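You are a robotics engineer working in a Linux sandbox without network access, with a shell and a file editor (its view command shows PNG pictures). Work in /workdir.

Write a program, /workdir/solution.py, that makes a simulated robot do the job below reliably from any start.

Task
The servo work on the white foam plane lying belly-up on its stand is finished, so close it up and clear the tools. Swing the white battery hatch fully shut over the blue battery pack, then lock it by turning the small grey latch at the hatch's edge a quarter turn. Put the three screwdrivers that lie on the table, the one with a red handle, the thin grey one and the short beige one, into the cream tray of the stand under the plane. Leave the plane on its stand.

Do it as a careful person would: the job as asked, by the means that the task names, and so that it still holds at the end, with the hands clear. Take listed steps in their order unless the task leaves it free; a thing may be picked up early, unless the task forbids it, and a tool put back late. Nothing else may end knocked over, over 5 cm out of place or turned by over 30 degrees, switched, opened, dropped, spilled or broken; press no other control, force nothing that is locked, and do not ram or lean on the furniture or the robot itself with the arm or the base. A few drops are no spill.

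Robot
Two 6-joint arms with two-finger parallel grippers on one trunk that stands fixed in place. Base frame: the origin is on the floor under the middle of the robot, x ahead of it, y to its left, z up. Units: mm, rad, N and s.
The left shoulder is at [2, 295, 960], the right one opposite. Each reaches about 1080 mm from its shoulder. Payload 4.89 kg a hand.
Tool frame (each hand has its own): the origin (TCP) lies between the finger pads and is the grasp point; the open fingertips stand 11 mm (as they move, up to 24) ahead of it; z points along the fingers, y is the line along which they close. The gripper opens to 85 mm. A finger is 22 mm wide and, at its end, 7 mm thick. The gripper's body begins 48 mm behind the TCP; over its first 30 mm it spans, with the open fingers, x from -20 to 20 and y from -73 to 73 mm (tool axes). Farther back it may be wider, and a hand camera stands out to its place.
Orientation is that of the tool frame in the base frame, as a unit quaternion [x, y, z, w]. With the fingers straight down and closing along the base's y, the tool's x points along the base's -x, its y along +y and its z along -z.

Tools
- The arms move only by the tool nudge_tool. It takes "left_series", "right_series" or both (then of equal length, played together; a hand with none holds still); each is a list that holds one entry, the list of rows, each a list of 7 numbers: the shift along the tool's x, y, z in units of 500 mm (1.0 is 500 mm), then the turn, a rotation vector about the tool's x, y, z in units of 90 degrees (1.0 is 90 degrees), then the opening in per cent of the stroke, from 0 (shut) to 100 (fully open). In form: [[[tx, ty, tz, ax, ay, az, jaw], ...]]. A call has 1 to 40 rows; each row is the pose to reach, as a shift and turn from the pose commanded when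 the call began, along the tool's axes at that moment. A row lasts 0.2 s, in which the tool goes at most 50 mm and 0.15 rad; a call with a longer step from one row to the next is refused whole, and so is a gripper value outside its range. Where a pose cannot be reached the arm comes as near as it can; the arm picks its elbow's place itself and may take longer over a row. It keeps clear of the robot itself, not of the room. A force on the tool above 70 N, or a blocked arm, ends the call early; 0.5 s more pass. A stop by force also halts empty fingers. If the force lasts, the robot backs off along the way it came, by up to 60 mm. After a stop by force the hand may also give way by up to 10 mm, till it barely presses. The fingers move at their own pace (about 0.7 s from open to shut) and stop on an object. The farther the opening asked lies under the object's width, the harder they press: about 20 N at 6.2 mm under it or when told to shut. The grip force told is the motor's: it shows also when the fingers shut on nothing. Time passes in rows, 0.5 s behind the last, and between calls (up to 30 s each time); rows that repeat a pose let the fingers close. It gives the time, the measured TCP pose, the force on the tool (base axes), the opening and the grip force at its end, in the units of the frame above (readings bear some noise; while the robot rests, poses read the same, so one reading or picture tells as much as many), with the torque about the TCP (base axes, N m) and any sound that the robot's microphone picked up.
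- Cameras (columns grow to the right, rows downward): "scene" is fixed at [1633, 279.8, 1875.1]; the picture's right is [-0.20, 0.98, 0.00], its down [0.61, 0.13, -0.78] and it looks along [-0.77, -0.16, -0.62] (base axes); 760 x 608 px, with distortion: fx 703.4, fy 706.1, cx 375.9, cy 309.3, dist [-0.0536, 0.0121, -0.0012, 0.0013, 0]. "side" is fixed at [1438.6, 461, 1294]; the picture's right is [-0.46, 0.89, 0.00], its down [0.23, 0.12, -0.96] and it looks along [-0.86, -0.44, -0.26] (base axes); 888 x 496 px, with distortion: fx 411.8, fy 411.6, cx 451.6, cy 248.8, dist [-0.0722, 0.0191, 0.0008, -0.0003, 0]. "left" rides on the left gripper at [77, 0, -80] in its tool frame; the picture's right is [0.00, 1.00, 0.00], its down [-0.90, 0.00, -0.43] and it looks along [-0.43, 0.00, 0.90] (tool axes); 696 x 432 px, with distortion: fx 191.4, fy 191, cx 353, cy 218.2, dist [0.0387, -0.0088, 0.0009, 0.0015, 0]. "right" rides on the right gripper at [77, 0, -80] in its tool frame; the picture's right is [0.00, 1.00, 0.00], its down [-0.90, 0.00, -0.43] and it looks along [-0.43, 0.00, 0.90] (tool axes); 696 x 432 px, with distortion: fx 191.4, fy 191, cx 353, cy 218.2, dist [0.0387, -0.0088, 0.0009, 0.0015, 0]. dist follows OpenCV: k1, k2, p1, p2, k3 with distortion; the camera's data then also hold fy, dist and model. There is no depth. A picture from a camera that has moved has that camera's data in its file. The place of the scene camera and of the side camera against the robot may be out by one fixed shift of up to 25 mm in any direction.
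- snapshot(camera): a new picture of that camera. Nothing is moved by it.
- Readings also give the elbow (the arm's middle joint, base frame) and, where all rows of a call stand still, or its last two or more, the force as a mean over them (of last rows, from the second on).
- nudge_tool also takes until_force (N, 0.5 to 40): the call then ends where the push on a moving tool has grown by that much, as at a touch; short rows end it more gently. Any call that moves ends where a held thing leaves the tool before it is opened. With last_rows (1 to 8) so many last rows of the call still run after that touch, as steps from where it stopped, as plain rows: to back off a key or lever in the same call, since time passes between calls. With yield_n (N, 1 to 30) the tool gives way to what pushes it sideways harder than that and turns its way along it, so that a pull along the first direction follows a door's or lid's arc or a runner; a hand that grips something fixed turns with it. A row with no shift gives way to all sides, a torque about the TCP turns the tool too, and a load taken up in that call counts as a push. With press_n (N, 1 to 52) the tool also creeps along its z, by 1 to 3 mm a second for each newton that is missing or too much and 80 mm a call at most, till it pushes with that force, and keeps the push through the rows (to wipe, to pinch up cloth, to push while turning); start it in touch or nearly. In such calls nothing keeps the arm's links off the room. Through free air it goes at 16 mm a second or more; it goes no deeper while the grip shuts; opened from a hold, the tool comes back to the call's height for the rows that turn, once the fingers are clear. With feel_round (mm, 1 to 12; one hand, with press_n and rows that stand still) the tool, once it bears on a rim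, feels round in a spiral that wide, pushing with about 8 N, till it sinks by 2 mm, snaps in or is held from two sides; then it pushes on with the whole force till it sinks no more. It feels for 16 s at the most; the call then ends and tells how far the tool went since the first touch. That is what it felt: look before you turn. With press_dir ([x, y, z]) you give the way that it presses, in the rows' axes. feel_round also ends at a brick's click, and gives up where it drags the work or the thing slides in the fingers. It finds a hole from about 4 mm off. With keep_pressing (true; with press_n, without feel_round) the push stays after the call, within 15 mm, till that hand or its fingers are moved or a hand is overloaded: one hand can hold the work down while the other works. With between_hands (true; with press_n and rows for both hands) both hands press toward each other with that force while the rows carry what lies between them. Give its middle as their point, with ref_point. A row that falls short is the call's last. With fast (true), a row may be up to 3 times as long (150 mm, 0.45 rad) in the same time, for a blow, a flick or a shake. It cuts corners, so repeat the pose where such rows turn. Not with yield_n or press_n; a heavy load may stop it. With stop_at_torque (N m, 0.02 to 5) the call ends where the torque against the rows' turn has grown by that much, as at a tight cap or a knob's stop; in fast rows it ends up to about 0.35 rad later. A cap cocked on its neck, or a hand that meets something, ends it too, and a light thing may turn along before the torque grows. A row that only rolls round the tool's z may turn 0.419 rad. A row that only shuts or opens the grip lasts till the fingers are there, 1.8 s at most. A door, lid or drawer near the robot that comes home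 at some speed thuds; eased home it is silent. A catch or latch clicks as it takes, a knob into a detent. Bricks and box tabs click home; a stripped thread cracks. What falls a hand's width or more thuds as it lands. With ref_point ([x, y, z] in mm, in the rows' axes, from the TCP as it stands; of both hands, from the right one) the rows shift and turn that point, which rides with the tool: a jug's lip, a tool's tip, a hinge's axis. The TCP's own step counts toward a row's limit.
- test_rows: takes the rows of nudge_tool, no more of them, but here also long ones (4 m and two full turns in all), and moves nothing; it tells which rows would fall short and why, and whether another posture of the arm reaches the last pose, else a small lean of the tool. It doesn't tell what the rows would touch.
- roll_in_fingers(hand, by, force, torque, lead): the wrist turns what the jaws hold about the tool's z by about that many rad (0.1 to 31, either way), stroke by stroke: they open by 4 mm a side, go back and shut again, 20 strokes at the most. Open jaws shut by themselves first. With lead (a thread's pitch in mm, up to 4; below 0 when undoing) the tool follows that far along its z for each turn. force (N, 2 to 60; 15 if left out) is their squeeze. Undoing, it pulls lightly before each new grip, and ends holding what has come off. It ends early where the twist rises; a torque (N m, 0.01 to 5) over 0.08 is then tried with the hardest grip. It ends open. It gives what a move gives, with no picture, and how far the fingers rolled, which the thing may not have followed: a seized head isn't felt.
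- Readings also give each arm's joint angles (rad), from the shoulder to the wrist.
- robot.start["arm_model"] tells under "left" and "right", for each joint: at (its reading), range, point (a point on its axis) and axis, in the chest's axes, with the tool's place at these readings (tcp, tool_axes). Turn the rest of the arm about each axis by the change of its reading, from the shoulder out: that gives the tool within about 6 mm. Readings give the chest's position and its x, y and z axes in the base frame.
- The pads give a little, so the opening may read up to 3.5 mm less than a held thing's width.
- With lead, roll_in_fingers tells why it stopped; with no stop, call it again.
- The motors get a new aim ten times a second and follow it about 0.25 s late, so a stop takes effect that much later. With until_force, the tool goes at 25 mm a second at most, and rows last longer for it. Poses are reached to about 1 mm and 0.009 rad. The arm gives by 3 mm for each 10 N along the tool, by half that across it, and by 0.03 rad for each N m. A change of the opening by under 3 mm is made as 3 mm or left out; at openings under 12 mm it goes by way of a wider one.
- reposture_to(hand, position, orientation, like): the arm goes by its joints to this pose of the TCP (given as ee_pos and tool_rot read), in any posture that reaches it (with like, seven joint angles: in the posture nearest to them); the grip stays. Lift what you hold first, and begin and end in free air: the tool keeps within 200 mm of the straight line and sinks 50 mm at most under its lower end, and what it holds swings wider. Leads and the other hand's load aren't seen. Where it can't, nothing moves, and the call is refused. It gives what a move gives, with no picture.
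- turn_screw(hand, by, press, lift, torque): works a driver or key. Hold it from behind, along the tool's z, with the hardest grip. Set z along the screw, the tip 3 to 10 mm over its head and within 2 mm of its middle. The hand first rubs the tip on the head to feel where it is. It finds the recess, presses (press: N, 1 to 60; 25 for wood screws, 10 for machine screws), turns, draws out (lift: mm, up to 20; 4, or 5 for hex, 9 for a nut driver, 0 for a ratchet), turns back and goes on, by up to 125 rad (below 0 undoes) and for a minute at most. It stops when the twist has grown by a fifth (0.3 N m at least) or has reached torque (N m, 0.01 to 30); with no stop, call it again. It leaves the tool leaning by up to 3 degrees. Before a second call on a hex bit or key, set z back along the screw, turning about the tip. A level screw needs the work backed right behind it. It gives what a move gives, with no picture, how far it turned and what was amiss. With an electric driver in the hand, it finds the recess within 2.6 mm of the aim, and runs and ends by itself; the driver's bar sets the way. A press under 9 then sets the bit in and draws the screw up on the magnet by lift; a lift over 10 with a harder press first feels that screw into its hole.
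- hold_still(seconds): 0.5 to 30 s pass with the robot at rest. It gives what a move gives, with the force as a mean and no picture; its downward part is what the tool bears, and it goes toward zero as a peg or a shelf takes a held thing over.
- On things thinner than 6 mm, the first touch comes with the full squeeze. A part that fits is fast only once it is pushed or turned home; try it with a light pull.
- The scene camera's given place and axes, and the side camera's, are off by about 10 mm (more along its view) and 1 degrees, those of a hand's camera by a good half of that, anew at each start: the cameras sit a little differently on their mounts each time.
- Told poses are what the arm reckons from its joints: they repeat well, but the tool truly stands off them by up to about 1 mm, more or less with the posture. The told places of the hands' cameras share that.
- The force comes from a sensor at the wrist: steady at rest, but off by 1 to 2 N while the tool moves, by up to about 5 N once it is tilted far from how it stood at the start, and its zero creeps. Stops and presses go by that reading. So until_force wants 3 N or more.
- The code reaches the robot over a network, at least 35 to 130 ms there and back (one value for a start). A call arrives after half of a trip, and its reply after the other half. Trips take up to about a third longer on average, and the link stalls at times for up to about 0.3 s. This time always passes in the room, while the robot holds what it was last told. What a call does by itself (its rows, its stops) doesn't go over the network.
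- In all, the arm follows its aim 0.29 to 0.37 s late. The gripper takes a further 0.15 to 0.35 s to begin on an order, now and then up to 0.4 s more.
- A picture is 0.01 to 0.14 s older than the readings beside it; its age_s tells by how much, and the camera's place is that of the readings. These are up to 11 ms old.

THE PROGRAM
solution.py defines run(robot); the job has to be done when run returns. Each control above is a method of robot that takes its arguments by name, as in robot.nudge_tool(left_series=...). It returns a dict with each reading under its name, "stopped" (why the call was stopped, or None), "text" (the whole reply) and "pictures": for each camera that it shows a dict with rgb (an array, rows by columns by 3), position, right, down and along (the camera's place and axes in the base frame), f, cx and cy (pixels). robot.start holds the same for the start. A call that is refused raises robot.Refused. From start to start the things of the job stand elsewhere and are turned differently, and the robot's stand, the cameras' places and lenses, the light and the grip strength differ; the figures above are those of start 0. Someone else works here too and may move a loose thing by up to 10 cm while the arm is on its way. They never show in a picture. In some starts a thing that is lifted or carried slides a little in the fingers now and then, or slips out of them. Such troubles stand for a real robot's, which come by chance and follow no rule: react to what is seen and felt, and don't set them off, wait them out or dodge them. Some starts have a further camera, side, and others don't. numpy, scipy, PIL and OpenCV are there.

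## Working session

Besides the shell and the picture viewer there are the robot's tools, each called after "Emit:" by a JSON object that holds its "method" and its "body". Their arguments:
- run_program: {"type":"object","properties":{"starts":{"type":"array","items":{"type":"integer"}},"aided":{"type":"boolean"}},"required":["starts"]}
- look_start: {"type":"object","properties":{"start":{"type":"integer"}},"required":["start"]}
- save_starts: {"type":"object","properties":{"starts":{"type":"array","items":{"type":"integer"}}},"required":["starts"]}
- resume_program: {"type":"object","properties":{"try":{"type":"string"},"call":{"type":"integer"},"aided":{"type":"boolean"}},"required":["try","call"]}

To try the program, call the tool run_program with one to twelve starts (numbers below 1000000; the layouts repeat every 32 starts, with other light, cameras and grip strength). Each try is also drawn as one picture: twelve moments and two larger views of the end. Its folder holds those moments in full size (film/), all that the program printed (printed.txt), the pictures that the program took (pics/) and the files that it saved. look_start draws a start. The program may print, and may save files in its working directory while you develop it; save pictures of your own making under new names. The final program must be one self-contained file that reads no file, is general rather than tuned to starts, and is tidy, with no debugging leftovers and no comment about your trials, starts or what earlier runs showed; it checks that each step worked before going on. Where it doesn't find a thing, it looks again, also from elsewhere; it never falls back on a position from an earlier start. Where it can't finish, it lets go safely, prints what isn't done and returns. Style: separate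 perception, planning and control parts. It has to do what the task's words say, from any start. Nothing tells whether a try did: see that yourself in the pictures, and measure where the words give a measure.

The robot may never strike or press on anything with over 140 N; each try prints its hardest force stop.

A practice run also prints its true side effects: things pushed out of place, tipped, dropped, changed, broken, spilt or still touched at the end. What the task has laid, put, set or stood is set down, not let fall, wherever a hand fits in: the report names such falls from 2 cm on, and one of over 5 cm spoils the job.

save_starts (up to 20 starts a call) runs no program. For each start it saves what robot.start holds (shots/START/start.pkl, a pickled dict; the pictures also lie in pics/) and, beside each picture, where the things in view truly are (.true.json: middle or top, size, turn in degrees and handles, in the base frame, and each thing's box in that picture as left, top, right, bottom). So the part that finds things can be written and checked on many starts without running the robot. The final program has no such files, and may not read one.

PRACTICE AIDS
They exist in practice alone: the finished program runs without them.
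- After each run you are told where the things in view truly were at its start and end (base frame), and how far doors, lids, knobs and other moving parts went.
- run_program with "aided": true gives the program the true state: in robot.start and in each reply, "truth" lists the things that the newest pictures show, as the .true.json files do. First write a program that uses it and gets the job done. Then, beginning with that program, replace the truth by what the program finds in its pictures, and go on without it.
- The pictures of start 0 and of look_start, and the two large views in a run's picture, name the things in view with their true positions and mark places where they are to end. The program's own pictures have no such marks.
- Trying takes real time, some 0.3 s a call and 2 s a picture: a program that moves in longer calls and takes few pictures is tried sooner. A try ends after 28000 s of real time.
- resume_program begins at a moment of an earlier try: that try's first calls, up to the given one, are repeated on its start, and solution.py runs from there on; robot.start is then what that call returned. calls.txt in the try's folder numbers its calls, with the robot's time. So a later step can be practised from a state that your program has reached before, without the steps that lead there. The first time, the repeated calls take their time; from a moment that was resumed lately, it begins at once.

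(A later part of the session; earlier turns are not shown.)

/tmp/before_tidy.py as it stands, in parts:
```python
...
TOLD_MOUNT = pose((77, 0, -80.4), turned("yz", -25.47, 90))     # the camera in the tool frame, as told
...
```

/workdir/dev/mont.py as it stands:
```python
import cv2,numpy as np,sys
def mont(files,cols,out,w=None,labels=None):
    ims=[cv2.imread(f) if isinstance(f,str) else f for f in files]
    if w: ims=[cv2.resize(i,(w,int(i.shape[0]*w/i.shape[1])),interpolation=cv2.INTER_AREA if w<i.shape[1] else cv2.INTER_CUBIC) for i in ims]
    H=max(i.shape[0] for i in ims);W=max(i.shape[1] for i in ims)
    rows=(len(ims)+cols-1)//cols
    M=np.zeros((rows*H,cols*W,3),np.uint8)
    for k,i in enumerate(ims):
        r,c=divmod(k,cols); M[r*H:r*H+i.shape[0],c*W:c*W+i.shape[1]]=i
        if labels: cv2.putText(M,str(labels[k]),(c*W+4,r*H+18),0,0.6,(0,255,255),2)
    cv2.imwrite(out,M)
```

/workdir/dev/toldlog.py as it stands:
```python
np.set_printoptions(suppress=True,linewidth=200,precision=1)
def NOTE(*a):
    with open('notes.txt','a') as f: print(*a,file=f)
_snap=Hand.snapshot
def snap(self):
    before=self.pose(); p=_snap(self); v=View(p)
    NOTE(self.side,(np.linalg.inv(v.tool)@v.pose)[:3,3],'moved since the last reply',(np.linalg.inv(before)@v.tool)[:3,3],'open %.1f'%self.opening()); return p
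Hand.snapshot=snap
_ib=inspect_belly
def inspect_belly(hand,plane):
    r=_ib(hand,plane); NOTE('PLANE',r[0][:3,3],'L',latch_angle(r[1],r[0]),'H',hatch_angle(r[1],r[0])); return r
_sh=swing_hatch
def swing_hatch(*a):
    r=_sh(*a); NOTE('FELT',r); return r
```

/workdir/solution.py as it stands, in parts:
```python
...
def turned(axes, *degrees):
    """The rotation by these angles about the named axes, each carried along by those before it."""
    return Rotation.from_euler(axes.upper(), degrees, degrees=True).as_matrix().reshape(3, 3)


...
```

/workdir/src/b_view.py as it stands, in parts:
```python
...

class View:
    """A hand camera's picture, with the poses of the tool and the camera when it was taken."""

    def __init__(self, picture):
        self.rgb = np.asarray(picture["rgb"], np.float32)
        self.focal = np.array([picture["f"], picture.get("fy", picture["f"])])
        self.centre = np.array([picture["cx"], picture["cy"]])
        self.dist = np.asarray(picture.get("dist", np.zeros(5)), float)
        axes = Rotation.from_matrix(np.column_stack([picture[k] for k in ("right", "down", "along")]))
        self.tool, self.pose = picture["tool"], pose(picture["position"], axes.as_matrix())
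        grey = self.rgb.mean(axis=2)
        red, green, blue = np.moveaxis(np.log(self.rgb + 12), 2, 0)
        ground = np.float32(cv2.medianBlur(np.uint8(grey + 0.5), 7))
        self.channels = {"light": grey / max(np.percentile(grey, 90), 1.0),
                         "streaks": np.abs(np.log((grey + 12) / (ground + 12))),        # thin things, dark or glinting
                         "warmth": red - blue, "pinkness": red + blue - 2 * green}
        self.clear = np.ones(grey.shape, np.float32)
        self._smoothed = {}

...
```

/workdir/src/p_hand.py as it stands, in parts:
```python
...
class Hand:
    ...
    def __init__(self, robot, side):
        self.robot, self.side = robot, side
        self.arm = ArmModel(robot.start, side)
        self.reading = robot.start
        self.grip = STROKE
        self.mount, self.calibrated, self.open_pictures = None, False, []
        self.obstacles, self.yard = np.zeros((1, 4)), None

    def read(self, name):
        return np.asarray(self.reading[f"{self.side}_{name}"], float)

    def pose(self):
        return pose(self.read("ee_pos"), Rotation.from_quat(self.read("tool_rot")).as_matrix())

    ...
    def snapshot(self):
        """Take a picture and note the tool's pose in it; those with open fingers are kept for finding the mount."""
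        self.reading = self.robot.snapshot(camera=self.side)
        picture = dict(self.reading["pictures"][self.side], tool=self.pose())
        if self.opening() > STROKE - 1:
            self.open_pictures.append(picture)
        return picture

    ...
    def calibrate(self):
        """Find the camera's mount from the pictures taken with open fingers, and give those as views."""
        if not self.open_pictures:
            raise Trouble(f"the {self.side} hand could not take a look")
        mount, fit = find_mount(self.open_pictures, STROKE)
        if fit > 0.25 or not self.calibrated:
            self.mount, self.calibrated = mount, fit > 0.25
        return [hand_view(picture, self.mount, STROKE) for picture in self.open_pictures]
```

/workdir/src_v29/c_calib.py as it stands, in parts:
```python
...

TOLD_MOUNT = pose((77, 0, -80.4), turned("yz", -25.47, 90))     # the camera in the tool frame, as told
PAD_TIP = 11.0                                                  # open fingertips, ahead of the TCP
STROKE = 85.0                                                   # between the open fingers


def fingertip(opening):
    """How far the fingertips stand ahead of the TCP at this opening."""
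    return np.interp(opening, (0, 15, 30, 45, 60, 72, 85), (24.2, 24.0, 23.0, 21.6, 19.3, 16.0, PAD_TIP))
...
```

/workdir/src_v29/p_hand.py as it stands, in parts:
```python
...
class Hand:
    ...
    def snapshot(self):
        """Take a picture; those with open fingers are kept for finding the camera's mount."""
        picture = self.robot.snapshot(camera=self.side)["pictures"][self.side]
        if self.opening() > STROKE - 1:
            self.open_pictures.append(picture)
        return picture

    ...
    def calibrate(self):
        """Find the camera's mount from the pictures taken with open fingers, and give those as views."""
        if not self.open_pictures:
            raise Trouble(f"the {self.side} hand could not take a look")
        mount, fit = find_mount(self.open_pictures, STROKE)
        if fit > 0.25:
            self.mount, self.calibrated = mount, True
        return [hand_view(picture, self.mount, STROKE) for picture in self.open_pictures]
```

```bash
cd /workdir && cat src/q_plane.py src/r_tools.py
```

```text
# ======================================================================== control: shutting and locking the hatch

LOOKOUTS = ((500, -170, 1320), (430, -330, 1340), (430, -20, 1330))     # high over the space in front of the robot
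ABOVE_BELLY = (0, -10, 135)                                             # in the plane's frame, clear of its wheels
FIN_HEIGHT, FIN_WIDTH = 7.5, 4.0                                        # the latch's fin, where it is pinched


def over(plane, point, yaw):
    """The TCP at a point of the plane's frame, with the fingers toward its belly."""
    return plane @ pose(point, fingers_down(yaw))


def locate_plane(hand):
    """Find the plane from high up, then measure it from nearer. Gives its frame and the near views."""
    hand.snapshot()
    for lookout in LOOKOUTS:
        for shift, yaw in ((-30, 180), (0, 135), (20, 90)):
            hand.travel(pose(np.add(lookout, (shift, 0, 0)), fingers_down(yaw)))
            hand.snapshot()
        plane, fit = find_plane(hand.calibrate()[-3:])
        if hand.calibrated and fit > 0.25:
            break
    else:
        raise Trouble("the plane was not found")
    hand.obstacles = plane_bulk(plane)
    for point, yaw in (((-35, -5, 135), 150), (ABOVE_BELLY, 220), ((20, -30, 135), 270)):
        hand.travel(over(plane, point, yaw))
        hand.snapshot()
        views = hand.calibrate()[-3:]
        plane, _ = fit_plane(views, plane)
        hand.obstacles = plane_bulk(plane)
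    return plane, views


def inspect_belly(hand, plane):
    """Look at the hatch and the latch from close by. Gives the plane's frame, measured anew, and the views."""
    hand.grip = STROKE
    for _ in range(2):
        views = []
        for point, yaw in (((20, 0, 70), 180), ((65, 0, 65), 180), ((35, 10, 80), 270)):
            hand.travel(over(plane, point, yaw))
            views.append(hand.look())
        measured, fit = fit_plane(views, plane, 0.5)
        if fit > 0.2:
            return measured, views
        hand.travel(over(plane, ABOVE_BELLY, 220))
        plane, _ = locate_plane(hand)
    raise Trouble("the plane was lost from sight")


def swing_hatch(hand, plane, angle):
    """Push the hatch over with the shut fingers and press it home lightly. Gives the height at which it was felt."""
    def pushing(degrees):
        touch = apply(hatch_frame(np.eye(4), degrees), HINGE + (45, 62, 3))
        return over(plane, touch + (0, -11, fingertip(0)), 270)

    overhang = max(HINGE[1] - apply(hatch_frame(np.eye(4), angle), (0, 44, 10))[1], 0)
    behind = pushing(86) @ pose((10 + overhang, 0, 0))
    hand.grip = 0
    hand.move([plane @ at_height(np.linalg.inv(plane) @ behind, 130)])
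    hand.move([behind], 20)
    hand.move([pushing(degrees) for degrees in range(86, 12, -5)])
    felt = hand.feel([pushing(12), pushing(-6)], 2, until_force=4)
    height = (np.linalg.inv(plane) @ hand.pose())[2, 3] - fingertip(0)
    hand.move([hand.pose() @ pose((0, 0, -50))])
    return height if felt else None


def shut_hatch(hand, plane, views):
    """Swing the hatch shut. Gives the plane's frame and the close views that show it shut."""
    for _ in range(3):
        height = swing_hatch(hand, plane, hatch_angle(views, plane))
        plane, views = inspect_belly(hand, plane)
        if height is not None and abs(height) < 5 and hatch_angle(views, plane) < 7:
            return plane, views
    raise Trouble("the hatch would not shut")


def turn_latch(hand, plane, angle):
    """Pinch the latch by its fin and turn it by this angle, so that the tongue lies over the hatch.

    A pinch that is too wide has caught the flat tongue under the fin; one that shuts has passed over the fin.
    """
    def astride(degrees, above):
        return over(plane, (0, 0, above + fingertip(0)), 180 + degrees)

    height, hand.grip = FIN_HEIGHT, 22
    hand.move([astride(angle, 45), astride(angle, 20)], exact=True)
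    for _ in range(3):
        if hand.feel([astride(angle, height)], 2, until_force=4):
            break
        excess = hand.set_grip(0) - FIN_WIDTH
        if abs(excess) < 3:
            hand.feel([astride(0.5, height)], 3, 0.06, stop_at_torque=0.2)
            break
        hand.set_grip(22)
        height += 3 * np.sign(excess)
    hand.set_grip(22)
    hand.move([hand.pose() @ pose((0, 0, -40))], 20)


def lock_latch(hand, plane, views):
    """Give the latch its quarter turn. Gives the plane's frame and the close views that show it locked."""
    for _ in range(3):
        angle = latch_angle(views, plane)
        turn_latch(hand, plane, 90 if angle > 80 else angle)
        plane, views = inspect_belly(hand, plane)
        if latch_angle(views, plane) < 5:
            return plane, views
    raise Trouble("the latch would not turn")


def withdraw(hand, plane):
    """Open the fingers a little, in case they hold the latch, and take the hand up and away from the plane."""
    if hand.grip == 0:
        hand.set_grip(22)
    hand.move([at_height(hand.pose(), max(hand.pose()[2, 3], plane[2, 3] + 80))])
    hand.travel(over(plane, ABOVE_BELLY, 220))
    hand.travel(pose(LOOKOUTS[1], fingers_down(180)))


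# ======================================================================== control: clearing the screwdrivers away
# Places to look from: a point and the hand's yaw, in the tray's frame.

SURVEY = (((-40, 300, 250), 90), ((-60, 330, 170), 180), ((-60, 300, 150), 135), ((-50, 250, 140), 90))
FARTHER = (((60, 420, 200), 180), ((60, 420, 200), 90), ((-60, 480, 200), 135), ((-120, 300, 120), 180))
INTO_TRAY = (((-50, 200, 110), 90), ((-30, 170, 70), 90))


class Bench:
    """The left hand's work at the tray, with what it knows of the tray and the table."""

    def __init__(self, hand, plane):
        self.hand, self.plane, self.views, self.neighbours = hand, plane, [], []
        self.to_stow = list(LANES)
        under = levelled(plane) @ pose((26, 30, -310))
        self.set_tray(under @ pose((60, 0, 0)))
        for places in (SURVEY, FARTHER):
            self.look_from(places)
            self.views = hand.calibrate()
            tray, fit = find_tray(self.views, under, (126, 60, 20))
            if hand.calibrated and fit > 0.3:
                self.set_tray(tray)
                return
        raise Trouble("the tray was not found")

    def set_tray(self, tray):
        """Take this as the tray's frame, and tell the hand what to keep clear of."""
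        self.tray = tray
        self.hand.obstacles = np.vstack([plane_bulk(self.plane), tray_bulk(tray)])
        self.hand.yard = apply(tray, (*YARD, 0))[:2]

    def look_from(self, places):
        """Views from those of the places that the hand can get to."""
        self.hand.grip, views = STROKE, []
        for point, yaw in places:
            way = self.hand.way_to(self.tray @ pose(point, fingers_down(yaw)))
            if way is not None:
                self.hand.move(way)
                views.append(self.hand.look())
        return views

    def survey(self, places):
        """Look the table over anew, and follow the tray if it has been moved."""
        self.views = self.look_from(places)
        if len(self.views) > 2:
            tray, fit = find_tray(self.views, self.tray, (108, 108, 0))
            if fit > 0.45 and np.linalg.norm(tray[:3, 3] - self.tray[:3, 3]) > 8:
                self.set_tray(tray)

    def take_stock(self):
        """Look the table over, and note which screwdrivers still lie on it."""
        self.survey(SURVEY[::-1])
        found = find_screwdrivers(LANES, self.views, self.tray)
        self.to_stow = [tool for tool in LANES if tool in found]

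    def search(self, tool):
        """Where the screwdriver lies on the table: by the last views, else by new ones from more and more places."""
        found = find_screwdrivers(self.to_stow, self.views, self.tray)
        for places in (SURVEY[::-1], FARTHER):
            if tool not in found:
                self.survey(places)
                found = find_screwdrivers(self.to_stow, self.views, self.tray)
        self.neighbours = [screwdriver_bulk(other, frame) for other, frame in found.items() if other != tool]
        return found.get(tool)

    def in_tray(self, tool):
        """Look into the tray, if need be from a second place; tells whether the screwdriver lies there."""
        return any(shows_in_tray(tool, view, self.tray) for place in INTO_TRAY for view in self.look_from([place]))

    def approach(self, tool, lying, shunned):
        """Get over the screwdriver, following it if it has been moved. Gives the plan for it, or None if it is gone."""
        hand = self.hand
        hand.grip = STROKE
        for _ in range(4):
            transfer = plan_next(hand.arm, tool, lying, self.tray, hand.obstacles, self.neighbours, shunned)
            if transfer is None:
                raise Trouble("the arm has no room to take it")
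            hand.travel(pose((0, 0, HOVER)) @ lying @ transfer.grasp)
            seen = find_again(tool, lying, hand.look(), self.views, self.tray)
            if seen is None:
                return None
            shift = np.linalg.norm(apply(seen, (60, 0, 0)) - apply(lying, (60, 0, 0)))
            if shift < 10 and seen[:3, 0] @ lying[:3, 0] > 0.98:
                return transfer._replace(lying=seen)
            lying = seen
        return None

    def holds(self, transfer):
        """Whether the shut fingers stand as far apart as the screwdriver is thick."""
        return self.hand.grip == 0 and max(transfer.hold.width - 5, 1) < self.hand.opening() < transfer.hold.width + 5

    def reach_down(self, transfer):
        """Go down astride the screwdriver, to the table if it lies flat; tells whether the fingers have got there."""
        hand, aim = self.hand, transfer.lying @ transfer.grasp
        hand.set_grip(transfer.hold.opening)
        hand.move([aim @ LEAD_IN], 15, exact=True)
        if leans(transfer.lying):
            hand.feel([aim], 2.5, until_force=4)
            return (np.linalg.inv(aim) @ hand.pose())[2, 3] > -6
        felt = hand.feel([aim @ pose((0, 0, 12))], 2.5, until_force=4)
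        depth = (np.linalg.inv(aim) @ hand.pose())[2, 3] - 3
        if not felt or depth < -5.5:
            return False
        self.set_tray(pose((0, 0, depth * aim[2, 2])) @ self.tray)
        if transfer.hold.width == SHAFT:
            depth += 1                                              # a shaft is pinched right at the table
        hand.move([aim @ pose((0, 0, depth))])
        return True

    def carry(self, transfer, place):
        """Carry the screwdriver low, by way of the yard, to over the place; tells whether it is still held."""
        hand, goal = self.hand, over_place(transfer, place)
        way = plan_carry(hand.arm, hand.joints(), hand.pose(), goal, hand.obstacles, hand.yard)
        if way is None:
            raise Trouble("the arm has no free way with it")
        for leg, stride in ((way[:1], 12), (way[1:-1], 15), (way[-1:], 25)):
            stopped = hand.feel(leg, stride, 0.14)
            if not self.holds(transfer):
                return False
            if stopped:
                raise Trouble("the arm was stopped while carrying it")
        hand.settle(goal)
        return self.holds(transfer)

    def lower(self, transfer, place):
        """Lower the screwdriver till it meets something; tells whether that is what it is to lie on."""
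        hand, aim = self.hand, place @ transfer.grasp
        felt = hand.feel([pose((0, 0, -10)) @ aim], 2, until_force=3.5)
        return felt and hand.pose()[2, 3] - aim[2, 3] < 16

    def let_go(self):
        """Open the fingers just enough, draw them up and take the hand to the yard."""
        hand = self.hand
        if hand.grip == 0 and hand.opening() > 1:
            hand.set_grip(hand.opening() + 5)
        hand.rise(max(self.tray[2, 3] + CARRY + 8 + fingertip(0) - hand.pose()[2, 3], 10), 12)
        here = hand.pose()
        leads = ([pose((*hand.yard, here[2, 3] + 25), turned("z", swing) @ here[:3, :3])] for swing in (0, 25, -25))
        hand.move(roomiest(hand.arm, hand.joints(), here, list(leads), hand.obstacles) or [here])

    def draw_out(self, transfer):
        """Pinch the screwdriver and slide it over the table, out to where it can be lifted."""
        hand = self.hand
        hand.set_grip(0)
        if self.holds(transfer):
            hand.feel([at_height(transfer.place @ transfer.grasp, hand.pose()[2, 3])], 4, until_force=8)

    def move_over(self, transfer):
        """Grip the screwdriver and lay it in the tray or, if it does not go in, back; tells whether it went in."""
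        self.hand.set_grip(0)
        if self.holds(transfer) and self.carry(transfer, transfer.place) and self.lower(transfer, transfer.place):
            return True
        if self.holds(transfer) and self.carry(transfer, transfer.lying):
            self.lower(transfer, transfer.lying)
        return False

    def stow(self, tool):
        """Put the screwdriver into the tray, taking it anew if it has been moved or has slipped from the fingers."""
        shunned = []
        for _ in range(8):
            lying = self.search(tool)
            if lying is None:
                if self.in_tray(tool):
                    break
                raise Trouble("it was not found")
            transfer = self.approach(tool, lying, shunned)
            if transfer is not None:
                down = self.reach_down(transfer)
                if down and transfer.drawn:
                    self.draw_out(transfer)
                laid = down and not transfer.drawn and self.move_over(transfer)
                self.let_go()
                if laid and self.in_tray(tool):
                    break
                if not down:
                    shunned.append(transfer.hold)
            self.views = []
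        else:
            raise Trouble("it could not be held")
        self.to_stow.remove(tool)

    def back_out(self):
        """After trouble: set down what the fingers hold, where they are, and take the hand up."""
        hand = self.hand
        if hand.grip == 0 and hand.opening() > 1:
            hand.feel([at_height(hand.pose(), self.tray[2, 3] + TABLE)], 2, until_force=3.5)
        self.let_go()


# ======================================================================== the job

def attempt(undone, what, step, *arguments):
    """Run a step and give its result; if it fails, note what is not done and give None."""
    try:
        return step(*arguments)
    except Trouble as trouble:
        undone.append(f"{what}: {trouble}")
        return None


def close_up(hand, undone):
    """Shut and lock the hatch. Gives the plane's frame, or None if the plane was not found."""
    located = attempt(undone, "shutting and locking the hatch", locate_plane, hand)
    if located is None:
        return None
    shut = attempt(undone, "shutting and locking the hatch", shut_hatch, hand, *located)
    locked = shut and attempt(undone, "locking the hatch", lock_latch, hand, *shut)
    plane, _ = locked or shut or located
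    attempt(undone, "taking the right hand away", withdraw, hand, plane)
    return plane


def clear_tools(hand, plane, undone):
    """Put each screwdriver into the tray; then look the table over, and see to any that still lies there."""
    bench = attempt(undone, "putting the screwdrivers into the tray", Bench, hand, plane)
    if bench is None:
        return
    troubles = {}
    for _ in range(2):
        for tool in list(bench.to_stow):
            troubles[tool] = []
            attempt(troubles[tool], f"putting the {tool.name} into the tray", bench.stow, tool)
            if troubles[tool]:
                attempt(troubles[tool], "letting go", bench.back_out)
        attempt(undone, "looking the table over", bench.take_stock)
        if not bench.to_stow:
            break
    for tool, lines in troubles.items():
        if lines or tool in bench.to_stow:
            undone += lines or [f"putting the {tool.name} into the tray: it still lies on the table"]


def run(robot):
    """Do the job, and print what is not done."""
    undone = []
    plane = close_up(Hand(robot, "right"), undone)
    if plane is None:
        undone.append("putting the screwdrivers into the tray: the stand was not found")
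    else:
        clear_tools(Hand(robot, "left"), plane, undone)
    for line in undone:
        print("Not done:", line)
    if not undone:
        print("The hatch is shut and locked, and the three screwdrivers lie in the tray.")
```

```bash
cd /workdir && cat dev/toldm.py; python3 dev/toldm.py 2>&1 | tail -30; ls shots | wc -l; cat dev/common.py
```

```text
from common import *
import collections
R=collections.defaultdict(list)
for f in sorted(glob.glob('shots/*/start.pkl'),key=lambda f:int(f.split('/')[1])):
    st=pickle.load(open(f,'rb')); row=[]
    for side in ('left','right'):
        tcp=pose(st[side+'_ee_pos'],Rotation.from_quat(st[side+'_tool_rot']).as_matrix()); p=st['pictures'][side]
        row+=list(showmount(np.linalg.inv(tcp)@View(p).told))
    R[tuple((np.round(np.array(row)*2)/2+0.0).tolist())].append(int(f.split('/')[1]))
for k,v in R.items(): print(k,v)
print(sorted(p.keys()))
Traceback (most recent call last):
  File "/workdir/dev/toldm.py", line 8, in <module>
    row+=list(showmount(np.linalg.inv(tcp)@View(p).told))
                                           ~~~~^^^
  File "/workdir/src/b_view.py", line 14, in __init__
    self.tool, self.pose = picture["tool"], pose(picture["position"], axes.as_matrix())
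                           ~~~~~~~^^^^^^^^
KeyError: 'tool'
38
import sys,pickle,json,glob,time,os
sys.path.insert(0,'/workdir/dev')
for f in sorted(glob.glob('/workdir/src/[a-y]_*.py')): exec(compile(open(f).read(),f,'exec'))
from mont import mont
np.set_printoptions(suppress=True,linewidth=200,precision=2)
def loadrun(d,cam):
    out={}
    for f in sorted(glob.glob(f'{d}/pics/*_{cam}.png')):
        p=json.load(open(f[:-3]+'json')); p['rgb']=cv2.imread(f)[...,::-1].copy(); out[int(f.split('/')[-1].split('_')[0])]=p
    return out
def mview(p,mount):
    v=View(p); v.pose=v.told@np.linalg.inv(TOLD_MOUNT)@mount; return v
def showmount(m):
    D=np.linalg.inv(TOLD_MOUNT)@m
    return np.r_[m[:3,3],np.degrees(Rotation.from_matrix(D[:3,:3]).as_rotvec())]
_y=unit([43,248,6]); _x=unit([0.984,-0.1735,-0.047]); _z=unit(np.cross(_x,_y)); _x=np.cross(_y,_z)
P6=pose([649.3,-89,1126],np.c_[_x,_y,_z])
def ortho(v,F,xr,yr,z,res,grid=None):
    xs=np.arange(xr[0],xr[1],res); ys=np.arange(yr[1],yr[0],-res)
    X,Y=np.meshgrid(xs,ys); u,w=v.project(F,np.c_[X.ravel(),Y.ravel(),np.full(X.size,z)])
    im=np.clip(cv2.remap(v.rgb[...,::-1].copy(),u.reshape(X.shape),w.reshape(X.shape),cv2.INTER_CUBIC),0,255).astype(np.uint8)
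    if grid:
        o=im.copy()
        for g in np.arange(np.ceil(xr[0]/grid)*grid,xr[1],grid):
            c=int(round((g-xr[0])/res)); cv2.line(o,(c,0),(c,len(ys)),(0,200,0),1)
            for t in (im,o): cv2.putText(t,'%g'%g,(c+2,len(ys)-4),0,0.4,(0,0,255),1)
        for g in np.arange(np.ceil(yr[0]/grid)*grid,yr[1],grid):
            c=int(round((yr[1]-g)/res)); cv2.line(o,(0,c),(len(xs),c),(0,200,0),1)
            for t in (im,o): cv2.putText(t,'%g'%g,(2,c-2),0,0.4,(0,0,255),1)
        im=cv2.addWeighted(im,0.6,o,0.4,0)
    return im
def draw(v,F,pts,k=2,col=(0,0,255),im=None,r=1):
    if im is None: im=cv2.resize(v.rgb[...,::-1].astype(np.uint8),None,fx=k,fy=k,interpolation=cv2.INTER_CUBIC)
    for u in zip(*v.project(F,pts)):
        if abs(u[0])<5000 and abs(u[1])<5000: cv2.circle(im,tuple(np.round((np.array(u)+.5)*k-.5).astype(int).tolist()),r,col,-1)
    return im
def dev(F,G=None):
    D=np.linalg.inv(P6 if G is None else G)@F; return np.r_[D[:3,3],np.degrees(Rotation.from_matrix(D[:3,:3]).as_rotvec())]
LOG=[];COL=[];PLAN=[]
OFF={'flat screwdriver':(RED,-38),'fine screwdriver':(GREY,-45),'pocket screwdriver':(BEIGE,-25)}
def truth_of(start):
    d={}
    for f in glob.glob(f'/workdir/shots/{start%32}/pics/*.true.json'):
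        for t in json.load(open(f))['things']: d[t['name']]=t
    out={OFF[n][0]:pose((*d[n]['centre'][:2],760+OFF[n][0].radius-0.5),turned('z',d[n]['yaw']))@pose((OFF[n][1],0,0)) for n in OFF if n in d}
    sh=(-35.4,35.4,0) if start%32 in (3,7,8,10,14,22,30) else (0,0,0)
    out['plane']=pose(sh)@P6@displaced([0,0,0,0,0.1,-0.25]); out['tray']=pose(sh)@pose((741,-71.5,814),turned('z',-11.6))
    return out

def _f(a):
    if isinstance(a,np.ndarray) and a.shape==(4,4): return '[%.1f %.1f %.1f yaw %.1f]'%(*a[:3,3],heading(a))
    if isinstance(a,Screwdriver): return a.name
    if isinstance(a,(float,np.floating)): return '%.2f'%a
    return str(a)
def NOTE(*a): print(*[_f(x) for x in a])

def rundata(d,side='left'):
    """[(key, picture, opening)], mount"""
    pics=loadrun(d,side); ks=sorted(pics)[1:]
    ops=[float(l.split()[2]) for l in open(d+'/snaps.txt') if l.startswith(side)]
    L=[(k,pics[k],o) for k,o in zip(ks,ops)]
    f=f'/tmp/mount_{d.replace("/","_")}_{side}.npy'
    if not os.path.exists(f): np.save(f,find_mount([p for k,p,o in L[:4 if side=='left' else 6]],STROKE)[0])
    return L,np.load(f)
def noted_tray(d):
    for l in open(d+'/notes.txt'):
        if l.startswith('tray ['):
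            w=l.replace('[',' ').replace(']',' ').split(); return pose([float(x) for x in w[1:4]],turned('z',float(w[5])))
```

```bash
cd /workdir && python3 - <<'E'
import re
def sub(f,a,b):
    s=open(f).read(); assert s.count(a)==1,(f,a,s.count(a)); open(f,'w').write(s.replace(a,b))
sub('src/b_view.py','''class View:
''','''def told_pose(picture):
    """The pose that a picture's camera is told to have had."""
    axes = Rotation.from_matrix(np.column_stack([picture[k] for k in ("right", "down", "along")]))
    return pose(picture["position"], axes.as_matrix())


class View:
''')
sub('src/b_view.py','''        axes = Rotation.from_matrix(np.column_stack([picture[k] for k in ("right", "down", "along")]))
        self.tool, self.pose = picture["tool"], pose(picture["position"], axes.as_matrix())
''','''        self.tool, self.pose = picture["tool"], told_pose(picture)
''')
sub('src/p_hand.py','''        self.mount, self.calibrated, self.open_pictures = None, False, []
''','''        self.told_mount = np.linalg.inv(self.pose()) @ told_pose(robot.start["pictures"][side])
        self.mount, self.calibrated, self.open_pictures = self.told_mount, False, []
''')
sub('src/p_hand.py','''        self.reading = self.robot.snapshot(camera=self.side)
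        picture = dict(self.reading["pictures"][self.side], tool=self.pose())
''','''        picture = self.robot.snapshot(camera=self.side)["pictures"][self.side]
        picture = dict(picture, tool=told_pose(picture) @ np.linalg.inv(self.told_mount))
''')
sub('src/p_hand.py','''        if fit > 0.25 or not self.calibrated:
            self.mount, self.calibrated = mount, fit > 0.25
''','''        if fit > 0.25:
            self.mount, self.calibrated = mount, True
''')
s=open('dev/common.py').read()
s=s.replace("from mont import mont","""TOLD_MOUNT = pose((77, 0, -80.4), turned("yz", -25.47, 90))
_vi=View.__init__
def _vinit(self,p):
    if 'tool' not in p: p=dict(p,tool=told_pose(p)@np.linalg.inv(TOLD_MOUNT))
    _vi(self,p); self.told=told_pose(p)
View.__init__=_vinit
from mont import mont""")
open('dev/common.py','w').write(s)
E
python3 dev/toldm.py | tail -40; python3 dev/build.py dev/toldlog.py && python3 -m py_compile solution.py && echo ok
```

```text
(77.0, 0.5, -81.0, 0.0, 0.0, 0.0, 77.0, 0.0, -80.0, 0.0, 0.0, 0.0) [0, 14, 23]
(76.5, 0.0, -81.0, 0.0, 0.0, 0.0, 77.0, 0.5, -80.0, 0.0, 0.0, 0.0) [1, 45]
(77.5, 0.0, -80.5, 0.0, 0.0, 0.0, 76.5, -0.5, -80.0, 0.0, 0.0, 0.0) [2]
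(77.5, 0.0, -80.5, 0.0, 0.0, 0.0, 77.0, 0.0, -80.0, 0.0, 0.0, 0.0) [3, 21]
(77.5, 0.0, -81.0, 0.0, 0.0, 0.0, 77.5, -0.5, -80.0, 0.0, 0.0, 0.0) [4]
(76.5, 0.5, -80.5, 0.0, 0.0, 0.0, 76.5, 0.5, -80.0, 0.0, 0.0, 0.0) [5]
(76.5, 0.0, -80.5, 0.0, 0.0, 0.0, 77.0, 0.5, -79.5, 0.0, 0.0, 0.0) [6]
(76.5, 0.0, -81.0, 0.0, 0.0, 0.0, 77.0, 0.0, -80.0, 0.0, 0.0, 0.0) [7]
(77.5, 0.5, -81.0, 0.0, 0.0, 0.0, 77.0, 0.0, -80.0, 0.0, 0.0, 0.0) [8]
(77.0, 0.0, -80.5, 0.0, 0.0, 0.0, 77.0, 0.0, -80.0, 0.0, 0.0, 0.0) [9]
(77.0, 0.0, -81.0, 0.0, 0.0, 0.0, 77.0, 0.0, -80.0, 0.0, 0.0, 0.0) [10]
(77.0, -0.5, -81.0, 0.0, 0.0, 0.0, 76.5, 0.0, -80.0, 0.0, 0.0, 0.0) [11]
(77.0, 0.5, -81.0, 0.0, 0.0, 0.0, 77.5, 0.0, -80.0, 0.0, 0.0, 0.0) [12]
(77.0, -0.5, -80.5, 0.0, 0.0, 0.0, 76.5, 0.0, -80.0, 0.0, 0.0, 0.0) [13]
(77.5, 0.0, -81.0, 0.0, 0.0, 0.0, 77.0, 0.0, -79.5, 0.0, 0.0, 0.0) [15]
(76.5, -1.0, -81.5, 0.0, 0.0, 0.0, 77.0, 0.5, -80.0, 0.0, 0.0, 0.0) [16]
(76.5, 0.0, -81.0, 0.0, 0.0, 0.0, 77.5, 0.0, -80.0, 0.0, 0.0, 0.0) [17]
(77.5, 0.0, -81.0, 0.0, 0.0, 0.0, 77.5, 0.0, -79.5, 0.0, 0.0, 0.0) [18, 2295]
(76.5, 0.5, -81.0, 0.0, 0.0, 0.0, 77.0, 0.5, -80.0, 0.0, 0.0, 0.0) [19]
(77.0, -0.5, -81.0, 0.0, 0.0, 0.0, 77.0, -0.5, -80.0, 0.0, 0.0, 0.0) [20]
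(77.0, -0.5, -81.0, 0.0, 0.0, 0.0, 77.0, 0.0, -80.0, 0.0, 0.0, 0.0) [22]
(77.5, 0.5, -80.5, 0.0, 0.0, 0.0, 77.0, -0.5, -80.0, 0.0, 0.0, 0.0) [24]
(77.0, 0.5, -80.5, 0.0, 0.0, 0.0, 77.0, 0.0, -80.0, 0.0, 0.0, 0.0) [25, 44]
(76.5, 0.0, -80.5, 0.0, 0.0, 0.0, 76.5, 0.5, -80.0, 0.0, 0.0, 0.0) [26]
(76.0, 0.0, -81.0, 0.0, 0.0, 0.0, 77.0, 0.0, -80.0, 0.0, 0.0, 0.0) [27]
(77.0, 0.5, -80.5, 0.0, 0.0, 0.0, 77.0, 0.5, -80.0, 0.0, 0.0, 0.0) [28, 31]
(77.5, -0.5, -80.5, 0.0, 0.0, 0.0, 77.0, 0.0, -80.0, 0.0, 0.0, 0.0) [29]
(77.0, -0.5, -81.5, 0.0, 0.0, 0.0, 77.0, 0.0, -80.0, 0.0, 0.0, 0.0) [30]
(77.5, 0.0, -81.0, 0.0, 0.0, 0.0, 77.0, -0.5, -80.0, 0.0, 0.0, 0.0) [38]
(77.5, 0.0, -81.0, 0.0, 0.0, 0.0, 79.5, 0.0, -79.0, 0.0, 0.0, 0.0) [4203]
(77.5, -0.5, -81.0, 0.0, 0.0, 0.0, 77.0, -0.5, -80.0, 0.0, 0.0, 0.0) [4236]
['age_s', 'along', 'cx', 'cy', 'dist', 'down', 'f', 'fy', 'model', 'position', 'rgb', 'right']
ok
```

Emit:
{"method": "run_program", "body": {"starts": [4203,2295], "aided": true}}

```text
start 4203: the program ran to its end; ended at 245 s after 109 calls; force stops 0; side effects: none; picture: runs/033_start4203/film.png
truly, at the start (base frame, mm): battery hatch middle [721.0, -140.0, 1166.0], turned to 80.0 degrees (shut 0.0, open 165.0); hatch latch middle [650.0, -86.0, 1131.0], turned to 90.0 degrees (shut 0.0, open 90.0); flat screwdriver middle [820.0, 279.0, 770.0], turned -55.0 degrees; parts tray middle [741.0, -72.0, 797.0], turned 168.0 degrees; fine screwdriver middle [716.0, 232.0, 768.0], turned 135.0 degrees; pocket screwdriver middle [640.0, 166.0, 766.0], turned 135.0 degrees; elevator link adjuster middle [246.0, -55.0, 1092.0], turned to 360.0 degrees (shut 0.0, open 1080.0); elevator middle [209.0, -11.0, 1068.0], turned to 3.0 degrees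 (shut 0.0, open 30.0); right main wheel middle [646.0, 38.0, 1200.0], turned to -0.2 degrees (shut 0.0, open 360.0); rudder middle [181.0, -3.0, 976.0], turned to -3.0 degrees (shut 0.0, open 35.0)
truly, at the end (base frame, mm): battery hatch middle [726.0, -100.0, 1121.0], turned to -0.0 degrees (shut 0.0, open 165.0); hatch latch middle [653.0, -90.0, 1131.0], turned to 1.0 degrees (shut 0.0, open 90.0); flat screwdriver middle [678.0, 0.0, 798.0], turned -102.0 degrees; parts tray middle [739.0, -71.0, 797.0], turned 169.0 degrees; fine screwdriver middle [727.0, -7.0, 797.0], turned -101.0 degrees; pocket screwdriver middle [711.0, 16.0, 795.0], turned -104.0 degrees; left main wheel middle [603.0, -210.0, 1193.0], turned to -0.1 degrees (shut 0.0, open 360.0); right main wheel middle [646.0, 38.0, 1200.0], turned to -0.1 degrees (shut 0.0, open 360.0); hook-and-loop tab middle [698.0, -79.0, 1087.0], turned 170.0 degrees; elevator trim slider middle [942.0, 111.0, 815.0], slid to 0.0 (shut -9.0, open 9.0); foam trainer plane middle [589.0, -76.0, 1037.0], turned 170.0 degrees; elevator stick middle [960.0, 80.0, 831.0], turned to -0.0 degrees (shut 0.0, open 25.0); battery pack middle [694.0, -108.0, 1074.0], turned 170.0 degrees; servo tester knob middle [890.0, 390.0, 785.0], turned to -120.0 degrees (shut -120.0, open 120.0); servo horn middle [849.0, 424.0, 788.0], turned to -45.0 degrees (shut 0.0, open 60.0); transmitter power switch middle [984.0, 124.0, 814.0], slid to 11.0 (shut 0.0, open 11.0)
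truly, parts that move: battery hatch turns from 0 (shut) to 165 (open) degrees: 80 at the start, -0 to 80 on the way, -0 at the end; hatch latch turns from 0 (shut) to 90 (open) degrees: 90 at the start, 1 to 90 on the way, 1 at the end; elevator link adjuster turns from 0 (shut) to 1080 (open) degrees: 360 at the start, 360 to 360 on the way, 360 at the end; elevator turns from 0 (shut) to 30 (open) degrees: 3 at the start, 3 to 3.4 on the way, 3.4 at the end; right main wheel turns from 0 (shut) to 360 (open) degrees: -0.2 at the start, -0.2 to -0.1 on the way, -0.1 at the end; rudder turns from 0 (shut) to 35 (open) degrees: -3 at the start, -3 to -3 on the way, -3 at the end; left main wheel turns from 0 (shut) to 360 (open) degrees: -0.2 at the start, -0.2 to -0.1 on the way, -0.1 at the end; nose wheel turns from 0 (shut) to 360 (open) degrees: -0.2 at the start, -0.2 to -0.1 on the way, -0.1 at the end
The hatch is shut and locked, and the three screwdrivers lie in the tray.

start 2295: the program ran to its end; ended at 265 s after 110 calls; force stops 0; side effects: none; picture: runs/033_start2295/film.png
truly, at the start (base frame, mm): battery hatch middle [721.0, -140.0, 1166.0], turned to 80.0 degrees (shut 0.0, open 165.0); hatch latch middle [650.0, -86.0, 1131.0], turned to 90.0 degrees (shut 0.0, open 90.0); flat screwdriver middle [812.0, 256.0, 770.0], turned 140.0 degrees; parts tray middle [741.0, -72.0, 797.0], turned 168.0 degrees; fine screwdriver middle [716.0, 232.0, 768.0], turned 135.0 degrees; pocket screwdriver middle [640.0, 166.0, 766.0], turned 135.0 degrees; elevator link adjuster middle [246.0, -55.0, 1092.0], turned to 360.0 degrees (shut 0.0, open 1080.0); left main wheel middle [603.0, -210.0, 1194.0], turned to -0.2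 degrees (shut 0.0, open 360.0); elevator middle [209.0, -11.0, 1068.0], turned to 3.0 degrees (shut 0.0, open 30.0); rudder link adjuster middle [255.0, 10.0, 1033.0], turned to -360.0 degrees (shut 0.0, open 1080.0); right main wheel middle [646.0, 38.0, 1200.0], turned to -0.2 degrees (shut 0.0, open 360.0); foam trainer plane middle [589.0, -76.0, 1037.0], turned 170.0 degrees; battery strap middle [692.0, -115.0, 1086.0], its own corners [[696.0, -130.0, 1064.0], [680.0, -127.0, 1065.0], [688.0, -88.0, 1090.0], [704.0, -91.0, 1089.0]], 79% lying open; rudder middle [181.0, -3.0, 976.0], turned to -3.0 degrees (shut 0.0, open 35.0); battery pack middle [694.0, -108.0, 1074.0], turned 170.0 degrees
truly, at the end (base frame, mm): battery hatch middle [727.0, -100.0, 1121.0], turned to -0.0 degrees (shut 0.0, open 165.0); hatch latch middle [653.0, -90.0, 1131.0], turned to 0.6 degrees (shut 0.0, open 90.0); flat screwdriver middle [674.0, 0.0, 798.0], turned -103.0 degrees; parts tray middle [739.0, -71.0, 797.0], turned 169.0 degrees; fine screwdriver middle [723.0, -7.0, 797.0], turned -103.0 degrees; pocket screwdriver middle [708.0, 16.0, 795.0], turned -105.0 degrees; left main wheel middle [603.0, -210.0, 1193.0], turned to -0.1 degrees (shut 0.0, open 360.0); right main wheel middle [646.0, 38.0, 1200.0], turned to -0.1 degrees (shut 0.0, open 360.0); elevator trim slider middle [942.0, 111.0, 815.0], slid to 0.0 (shut -9.0, open 9.0); foam trainer plane middle [589.0, -76.0, 1037.0], turned 170.0 degrees; elevator stick middle [960.0, 80.0, 831.0], turned to -0.0 degrees (shut 0.0, open 25.0); servo tester knob middle [890.0, 390.0, 785.0], turned to -120.0 degrees (shut -120.0, open 120.0); servo horn middle [849.0, 424.0, 788.0], turned to -45.0 degrees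 (shut 0.0, open 60.0); transmitter power switch middle [984.0, 124.0, 814.0], slid to 11.0 (shut 0.0, open 11.0); servo tester middle [884.0, 396.0, 773.0], turned 135.0 degrees; aileron gimbal middle [960.0, 80.0, 802.0], turned to 0.0 degrees (shut 0.0, open 25.0)
truly, parts that move: battery hatch turns from 0 (shut) to 165 (open) degrees: 80 at the start, -0 to 80 on the way, -0 at the end; hatch latch turns from 0 (shut) to 90 (open) degrees: 90 at the start, 0.6 to 90 on the way, 0.6 at the end; elevator link adjuster turns from 0 (shut) to 1080 (open) degrees: 360 at the start, 360 to 360 on the way, 360 at the end; left main wheel turns from 0 (shut) to 360 (open) degrees: -0.2 at the start, -0.2 to -0.1 on the way, -0.1 at the end; elevator turns from 0 (shut) to 30 (open) degrees: 3 at the start, 3 to 3.4 on the way, 3.4 at the end; rudder link adjuster turns from 0 (shut) to 1080 (open) degrees: -360 at the start, -360 to -360 on the way, -360 at the end; right main wheel turns from 0 (shut) to 360 (open) degrees: -0.2 at the start, -0.2 to -0.1 on the way, -0.1 at the end; rudder turns from 0 (shut) to 35 (open) degrees: -3 at the start, -3 to -3 on the way, -3 at the end
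The hatch is shut and locked, and the three screwdrivers lie in the tray.
```

```bash
cd /workdir && for s in 4203 2295; do echo == $s; cat runs/033_start$s/notes.txt; done
```

```text
== 4203
right [ 79.7  -0.1 -79. ] moved since the last reply [-0.2 -0.1 -0. ] open 85.3
right [ 79.7  -0.1 -79. ] moved since the last reply [-0.4 -0.3  0.1] open 85.3
right [ 79.7  -0.1 -79. ] moved since the last reply [-0.8 -0.   0. ] open 85.3
right [ 79.7  -0.1 -79. ] moved since the last reply [-0.6  0.2  0.2] open 85.3
right [ 79.7  -0.1 -79. ] moved since the last reply [-0.3 -0.2 -0.1] open 85.3
right [ 79.7  -0.1 -79. ] moved since the last reply [-0.4 -0.4 -0.1] open 85.3
right [ 79.7  -0.1 -79. ] moved since the last reply [-0.6  0.1 -0.1] open 85.3
FELT -0.7201081584439173
right [ 79.7  -0.1 -79. ] moved since the last reply [-0.6  0.   0.1] open 85.3
right [ 79.7  -0.1 -79. ] moved since the last reply [-0.2  0.1  0.4] open 85.3
right [ 79.7  -0.1 -79. ] moved since the last reply [-0.2  0.2  0.2] open 85.3
PLANE [ 649.6  -88.7 1126.7] L 90.5 H -0.5
right [ 79.7  -0.1 -79. ] moved since the last reply [-0.6 -0.   0.2] open 85.3
right [ 79.7  -0.1 -79. ] moved since the last reply [-0.5  0.  -0.3] open 85.3
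right [ 79.7  -0.1 -79. ] moved since the last reply [-0.3  0.3  0. ] open 85.3
PLANE [ 649.7  -88.7 1126.5] L -0.5 H 0.0
left [ 77.3   0.1 -80.9] moved since the last reply [-0.6 -0.5 -0.7] open 85.3
left [ 77.3   0.1 -80.9] moved since the last reply [ 0.  -0.   0.1] open 85.3
left [ 77.3   0.1 -80.9] moved since the last reply [-0.4 -0.4 -0.1] open 85.3
left [ 77.3   0.1 -80.9] moved since the last reply [-0.6 -0.5 -0.1] open 85.3
left [ 77.3   0.1 -80.9] moved since the last reply [-1.   0.2  0.2] open 85.3
left [ 77.3   0.1 -80.9] moved since the last reply [-0.1 -0.5 -0.1] open 85.3
left [ 77.3   0.1 -80.9] moved since the last reply [-0.5  0.3  0.1] open 85.3
left [ 77.3   0.1 -80.9] moved since the last reply [-0.1 -0.2  0. ] open 85.3
left [ 77.3   0.1 -80.9] moved since the last reply [-0.5 -0.3 -0.2] open 85.3
left [ 77.3   0.1 -80.9] moved since the last reply [-0.2 -0.5  0. ] open 85.3
left [ 77.3   0.1 -80.9] moved since the last reply [-0.6 -0.5 -0.1] open 85.3
left [ 77.3   0.1 -80.9] moved since the last reply [ 0.1 -0.5 -0.1] open 85.3
left [ 77.3   0.1 -80.9] moved since the last reply [ 0.1 -0.1 -0.4] open 85.3
left [ 77.3   0.1 -80.9] moved since the last reply [-0.2 -0.3 -0.1] open 85.3
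== 2295
right [ 77.4  -0.1 -79.7] moved since the last reply [-0.1  0.   0.1] open 85.1
right [ 77.4  -0.1 -79.7] moved since the last reply [ 0.2  0.4 -0.1] open 85.1
right [ 77.4  -0.1 -79.7] moved since the last reply [ 0.   0.  -0.1] open 85.1
right [ 77.4  -0.1 -79.7] moved since the last reply [0.1 0.3 0.3] open 85.1
right [ 77.4  -0.1 -79.7] moved since the last reply [ 0.2 -0.  -0.7] open 85.1
right [ 77.4  -0.1 -79.7] moved since the last reply [ 0.4 -0.3 -0.1] open 85.1
right [ 77.4  -0.1 -79.7] moved since the last reply [0.3 0.  0.1] open 85.1
FELT -0.25386203489820147
right [ 77.4  -0.1 -79.7] moved since the last reply [ 0.3  0.  -0.1] open 84.8
right [ 77.4  -0.1 -79.7] moved since the last reply [-0.1  0.2 -0.2] open 84.8
right [ 77.4  -0.1 -79.7] moved since the last reply [ 0.7 -0.1 -0.1] open 84.8
PLANE [ 649.2  -88.9 1125.5] L 90.0 H 1.0
right [ 77.4  -0.1 -79.7] moved since the last reply [-0.   0.  -0.1] open 85.1
right [ 77.4  -0.1 -79.7] moved since the last reply [ 0.1 -0.1  0. ] open 85.1
right [ 77.4  -0.1 -79.7] moved since the last reply [ 0.5 -0.6  0.3] open 85.1
PLANE [ 649.7  -88.7 1124.8] L -1.0 H 1.5
left [ 77.3  -0.2 -80.9] moved since the last reply [-0.5  0.2  0.7] open 85.1
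left [ 77.3  -0.2 -80.9] moved since the last reply [-0.2 -0.1 -0. ] open 85.1
left [ 77.3  -0.2 -80.9] moved since the last reply [-0.3 -0.1  0.2] open 85.1
left [ 77.3  -0.2 -80.9] moved since the last reply [-0.4  0.1  0.5] open 85.1
left [ 77.3  -0.2 -80.9] moved since the last reply [-0.4  0.7  0.3] open 85.1
left [ 77.3  -0.2 -80.9] moved since the last reply [-0.5  0.2  0.4] open 84.8
left [ 77.3  -0.2 -80.9] moved since the last reply [-0.4  0.6  0.3] open 84.8
left [ 77.3  -0.2 -80.9] moved since the last reply [-0.5 -0.1  0.4] open 85.1
left [ 77.3  -0.2 -80.9] moved since the last reply [-0.5  0.5  0.6] open 85.1
left [ 77.3  -0.2 -80.9] moved since the last reply [-0.5 -0.   0.3] open 85.1
left [ 77.3  -0.2 -80.9] moved since the last reply [-0.4  0.1  0.7] open 85.1
left [ 77.3  -0.2 -80.9] moved since the last reply [-0.2 -0.2  0.1] open 85.1
left [ 77.3  -0.2 -80.9] moved since the last reply [-0.  -0.3 -0.1] open 85.1
left [ 77.3  -0.2 -80.9] moved since the last reply [-0.3  0.2  0.4] open 85.1
```

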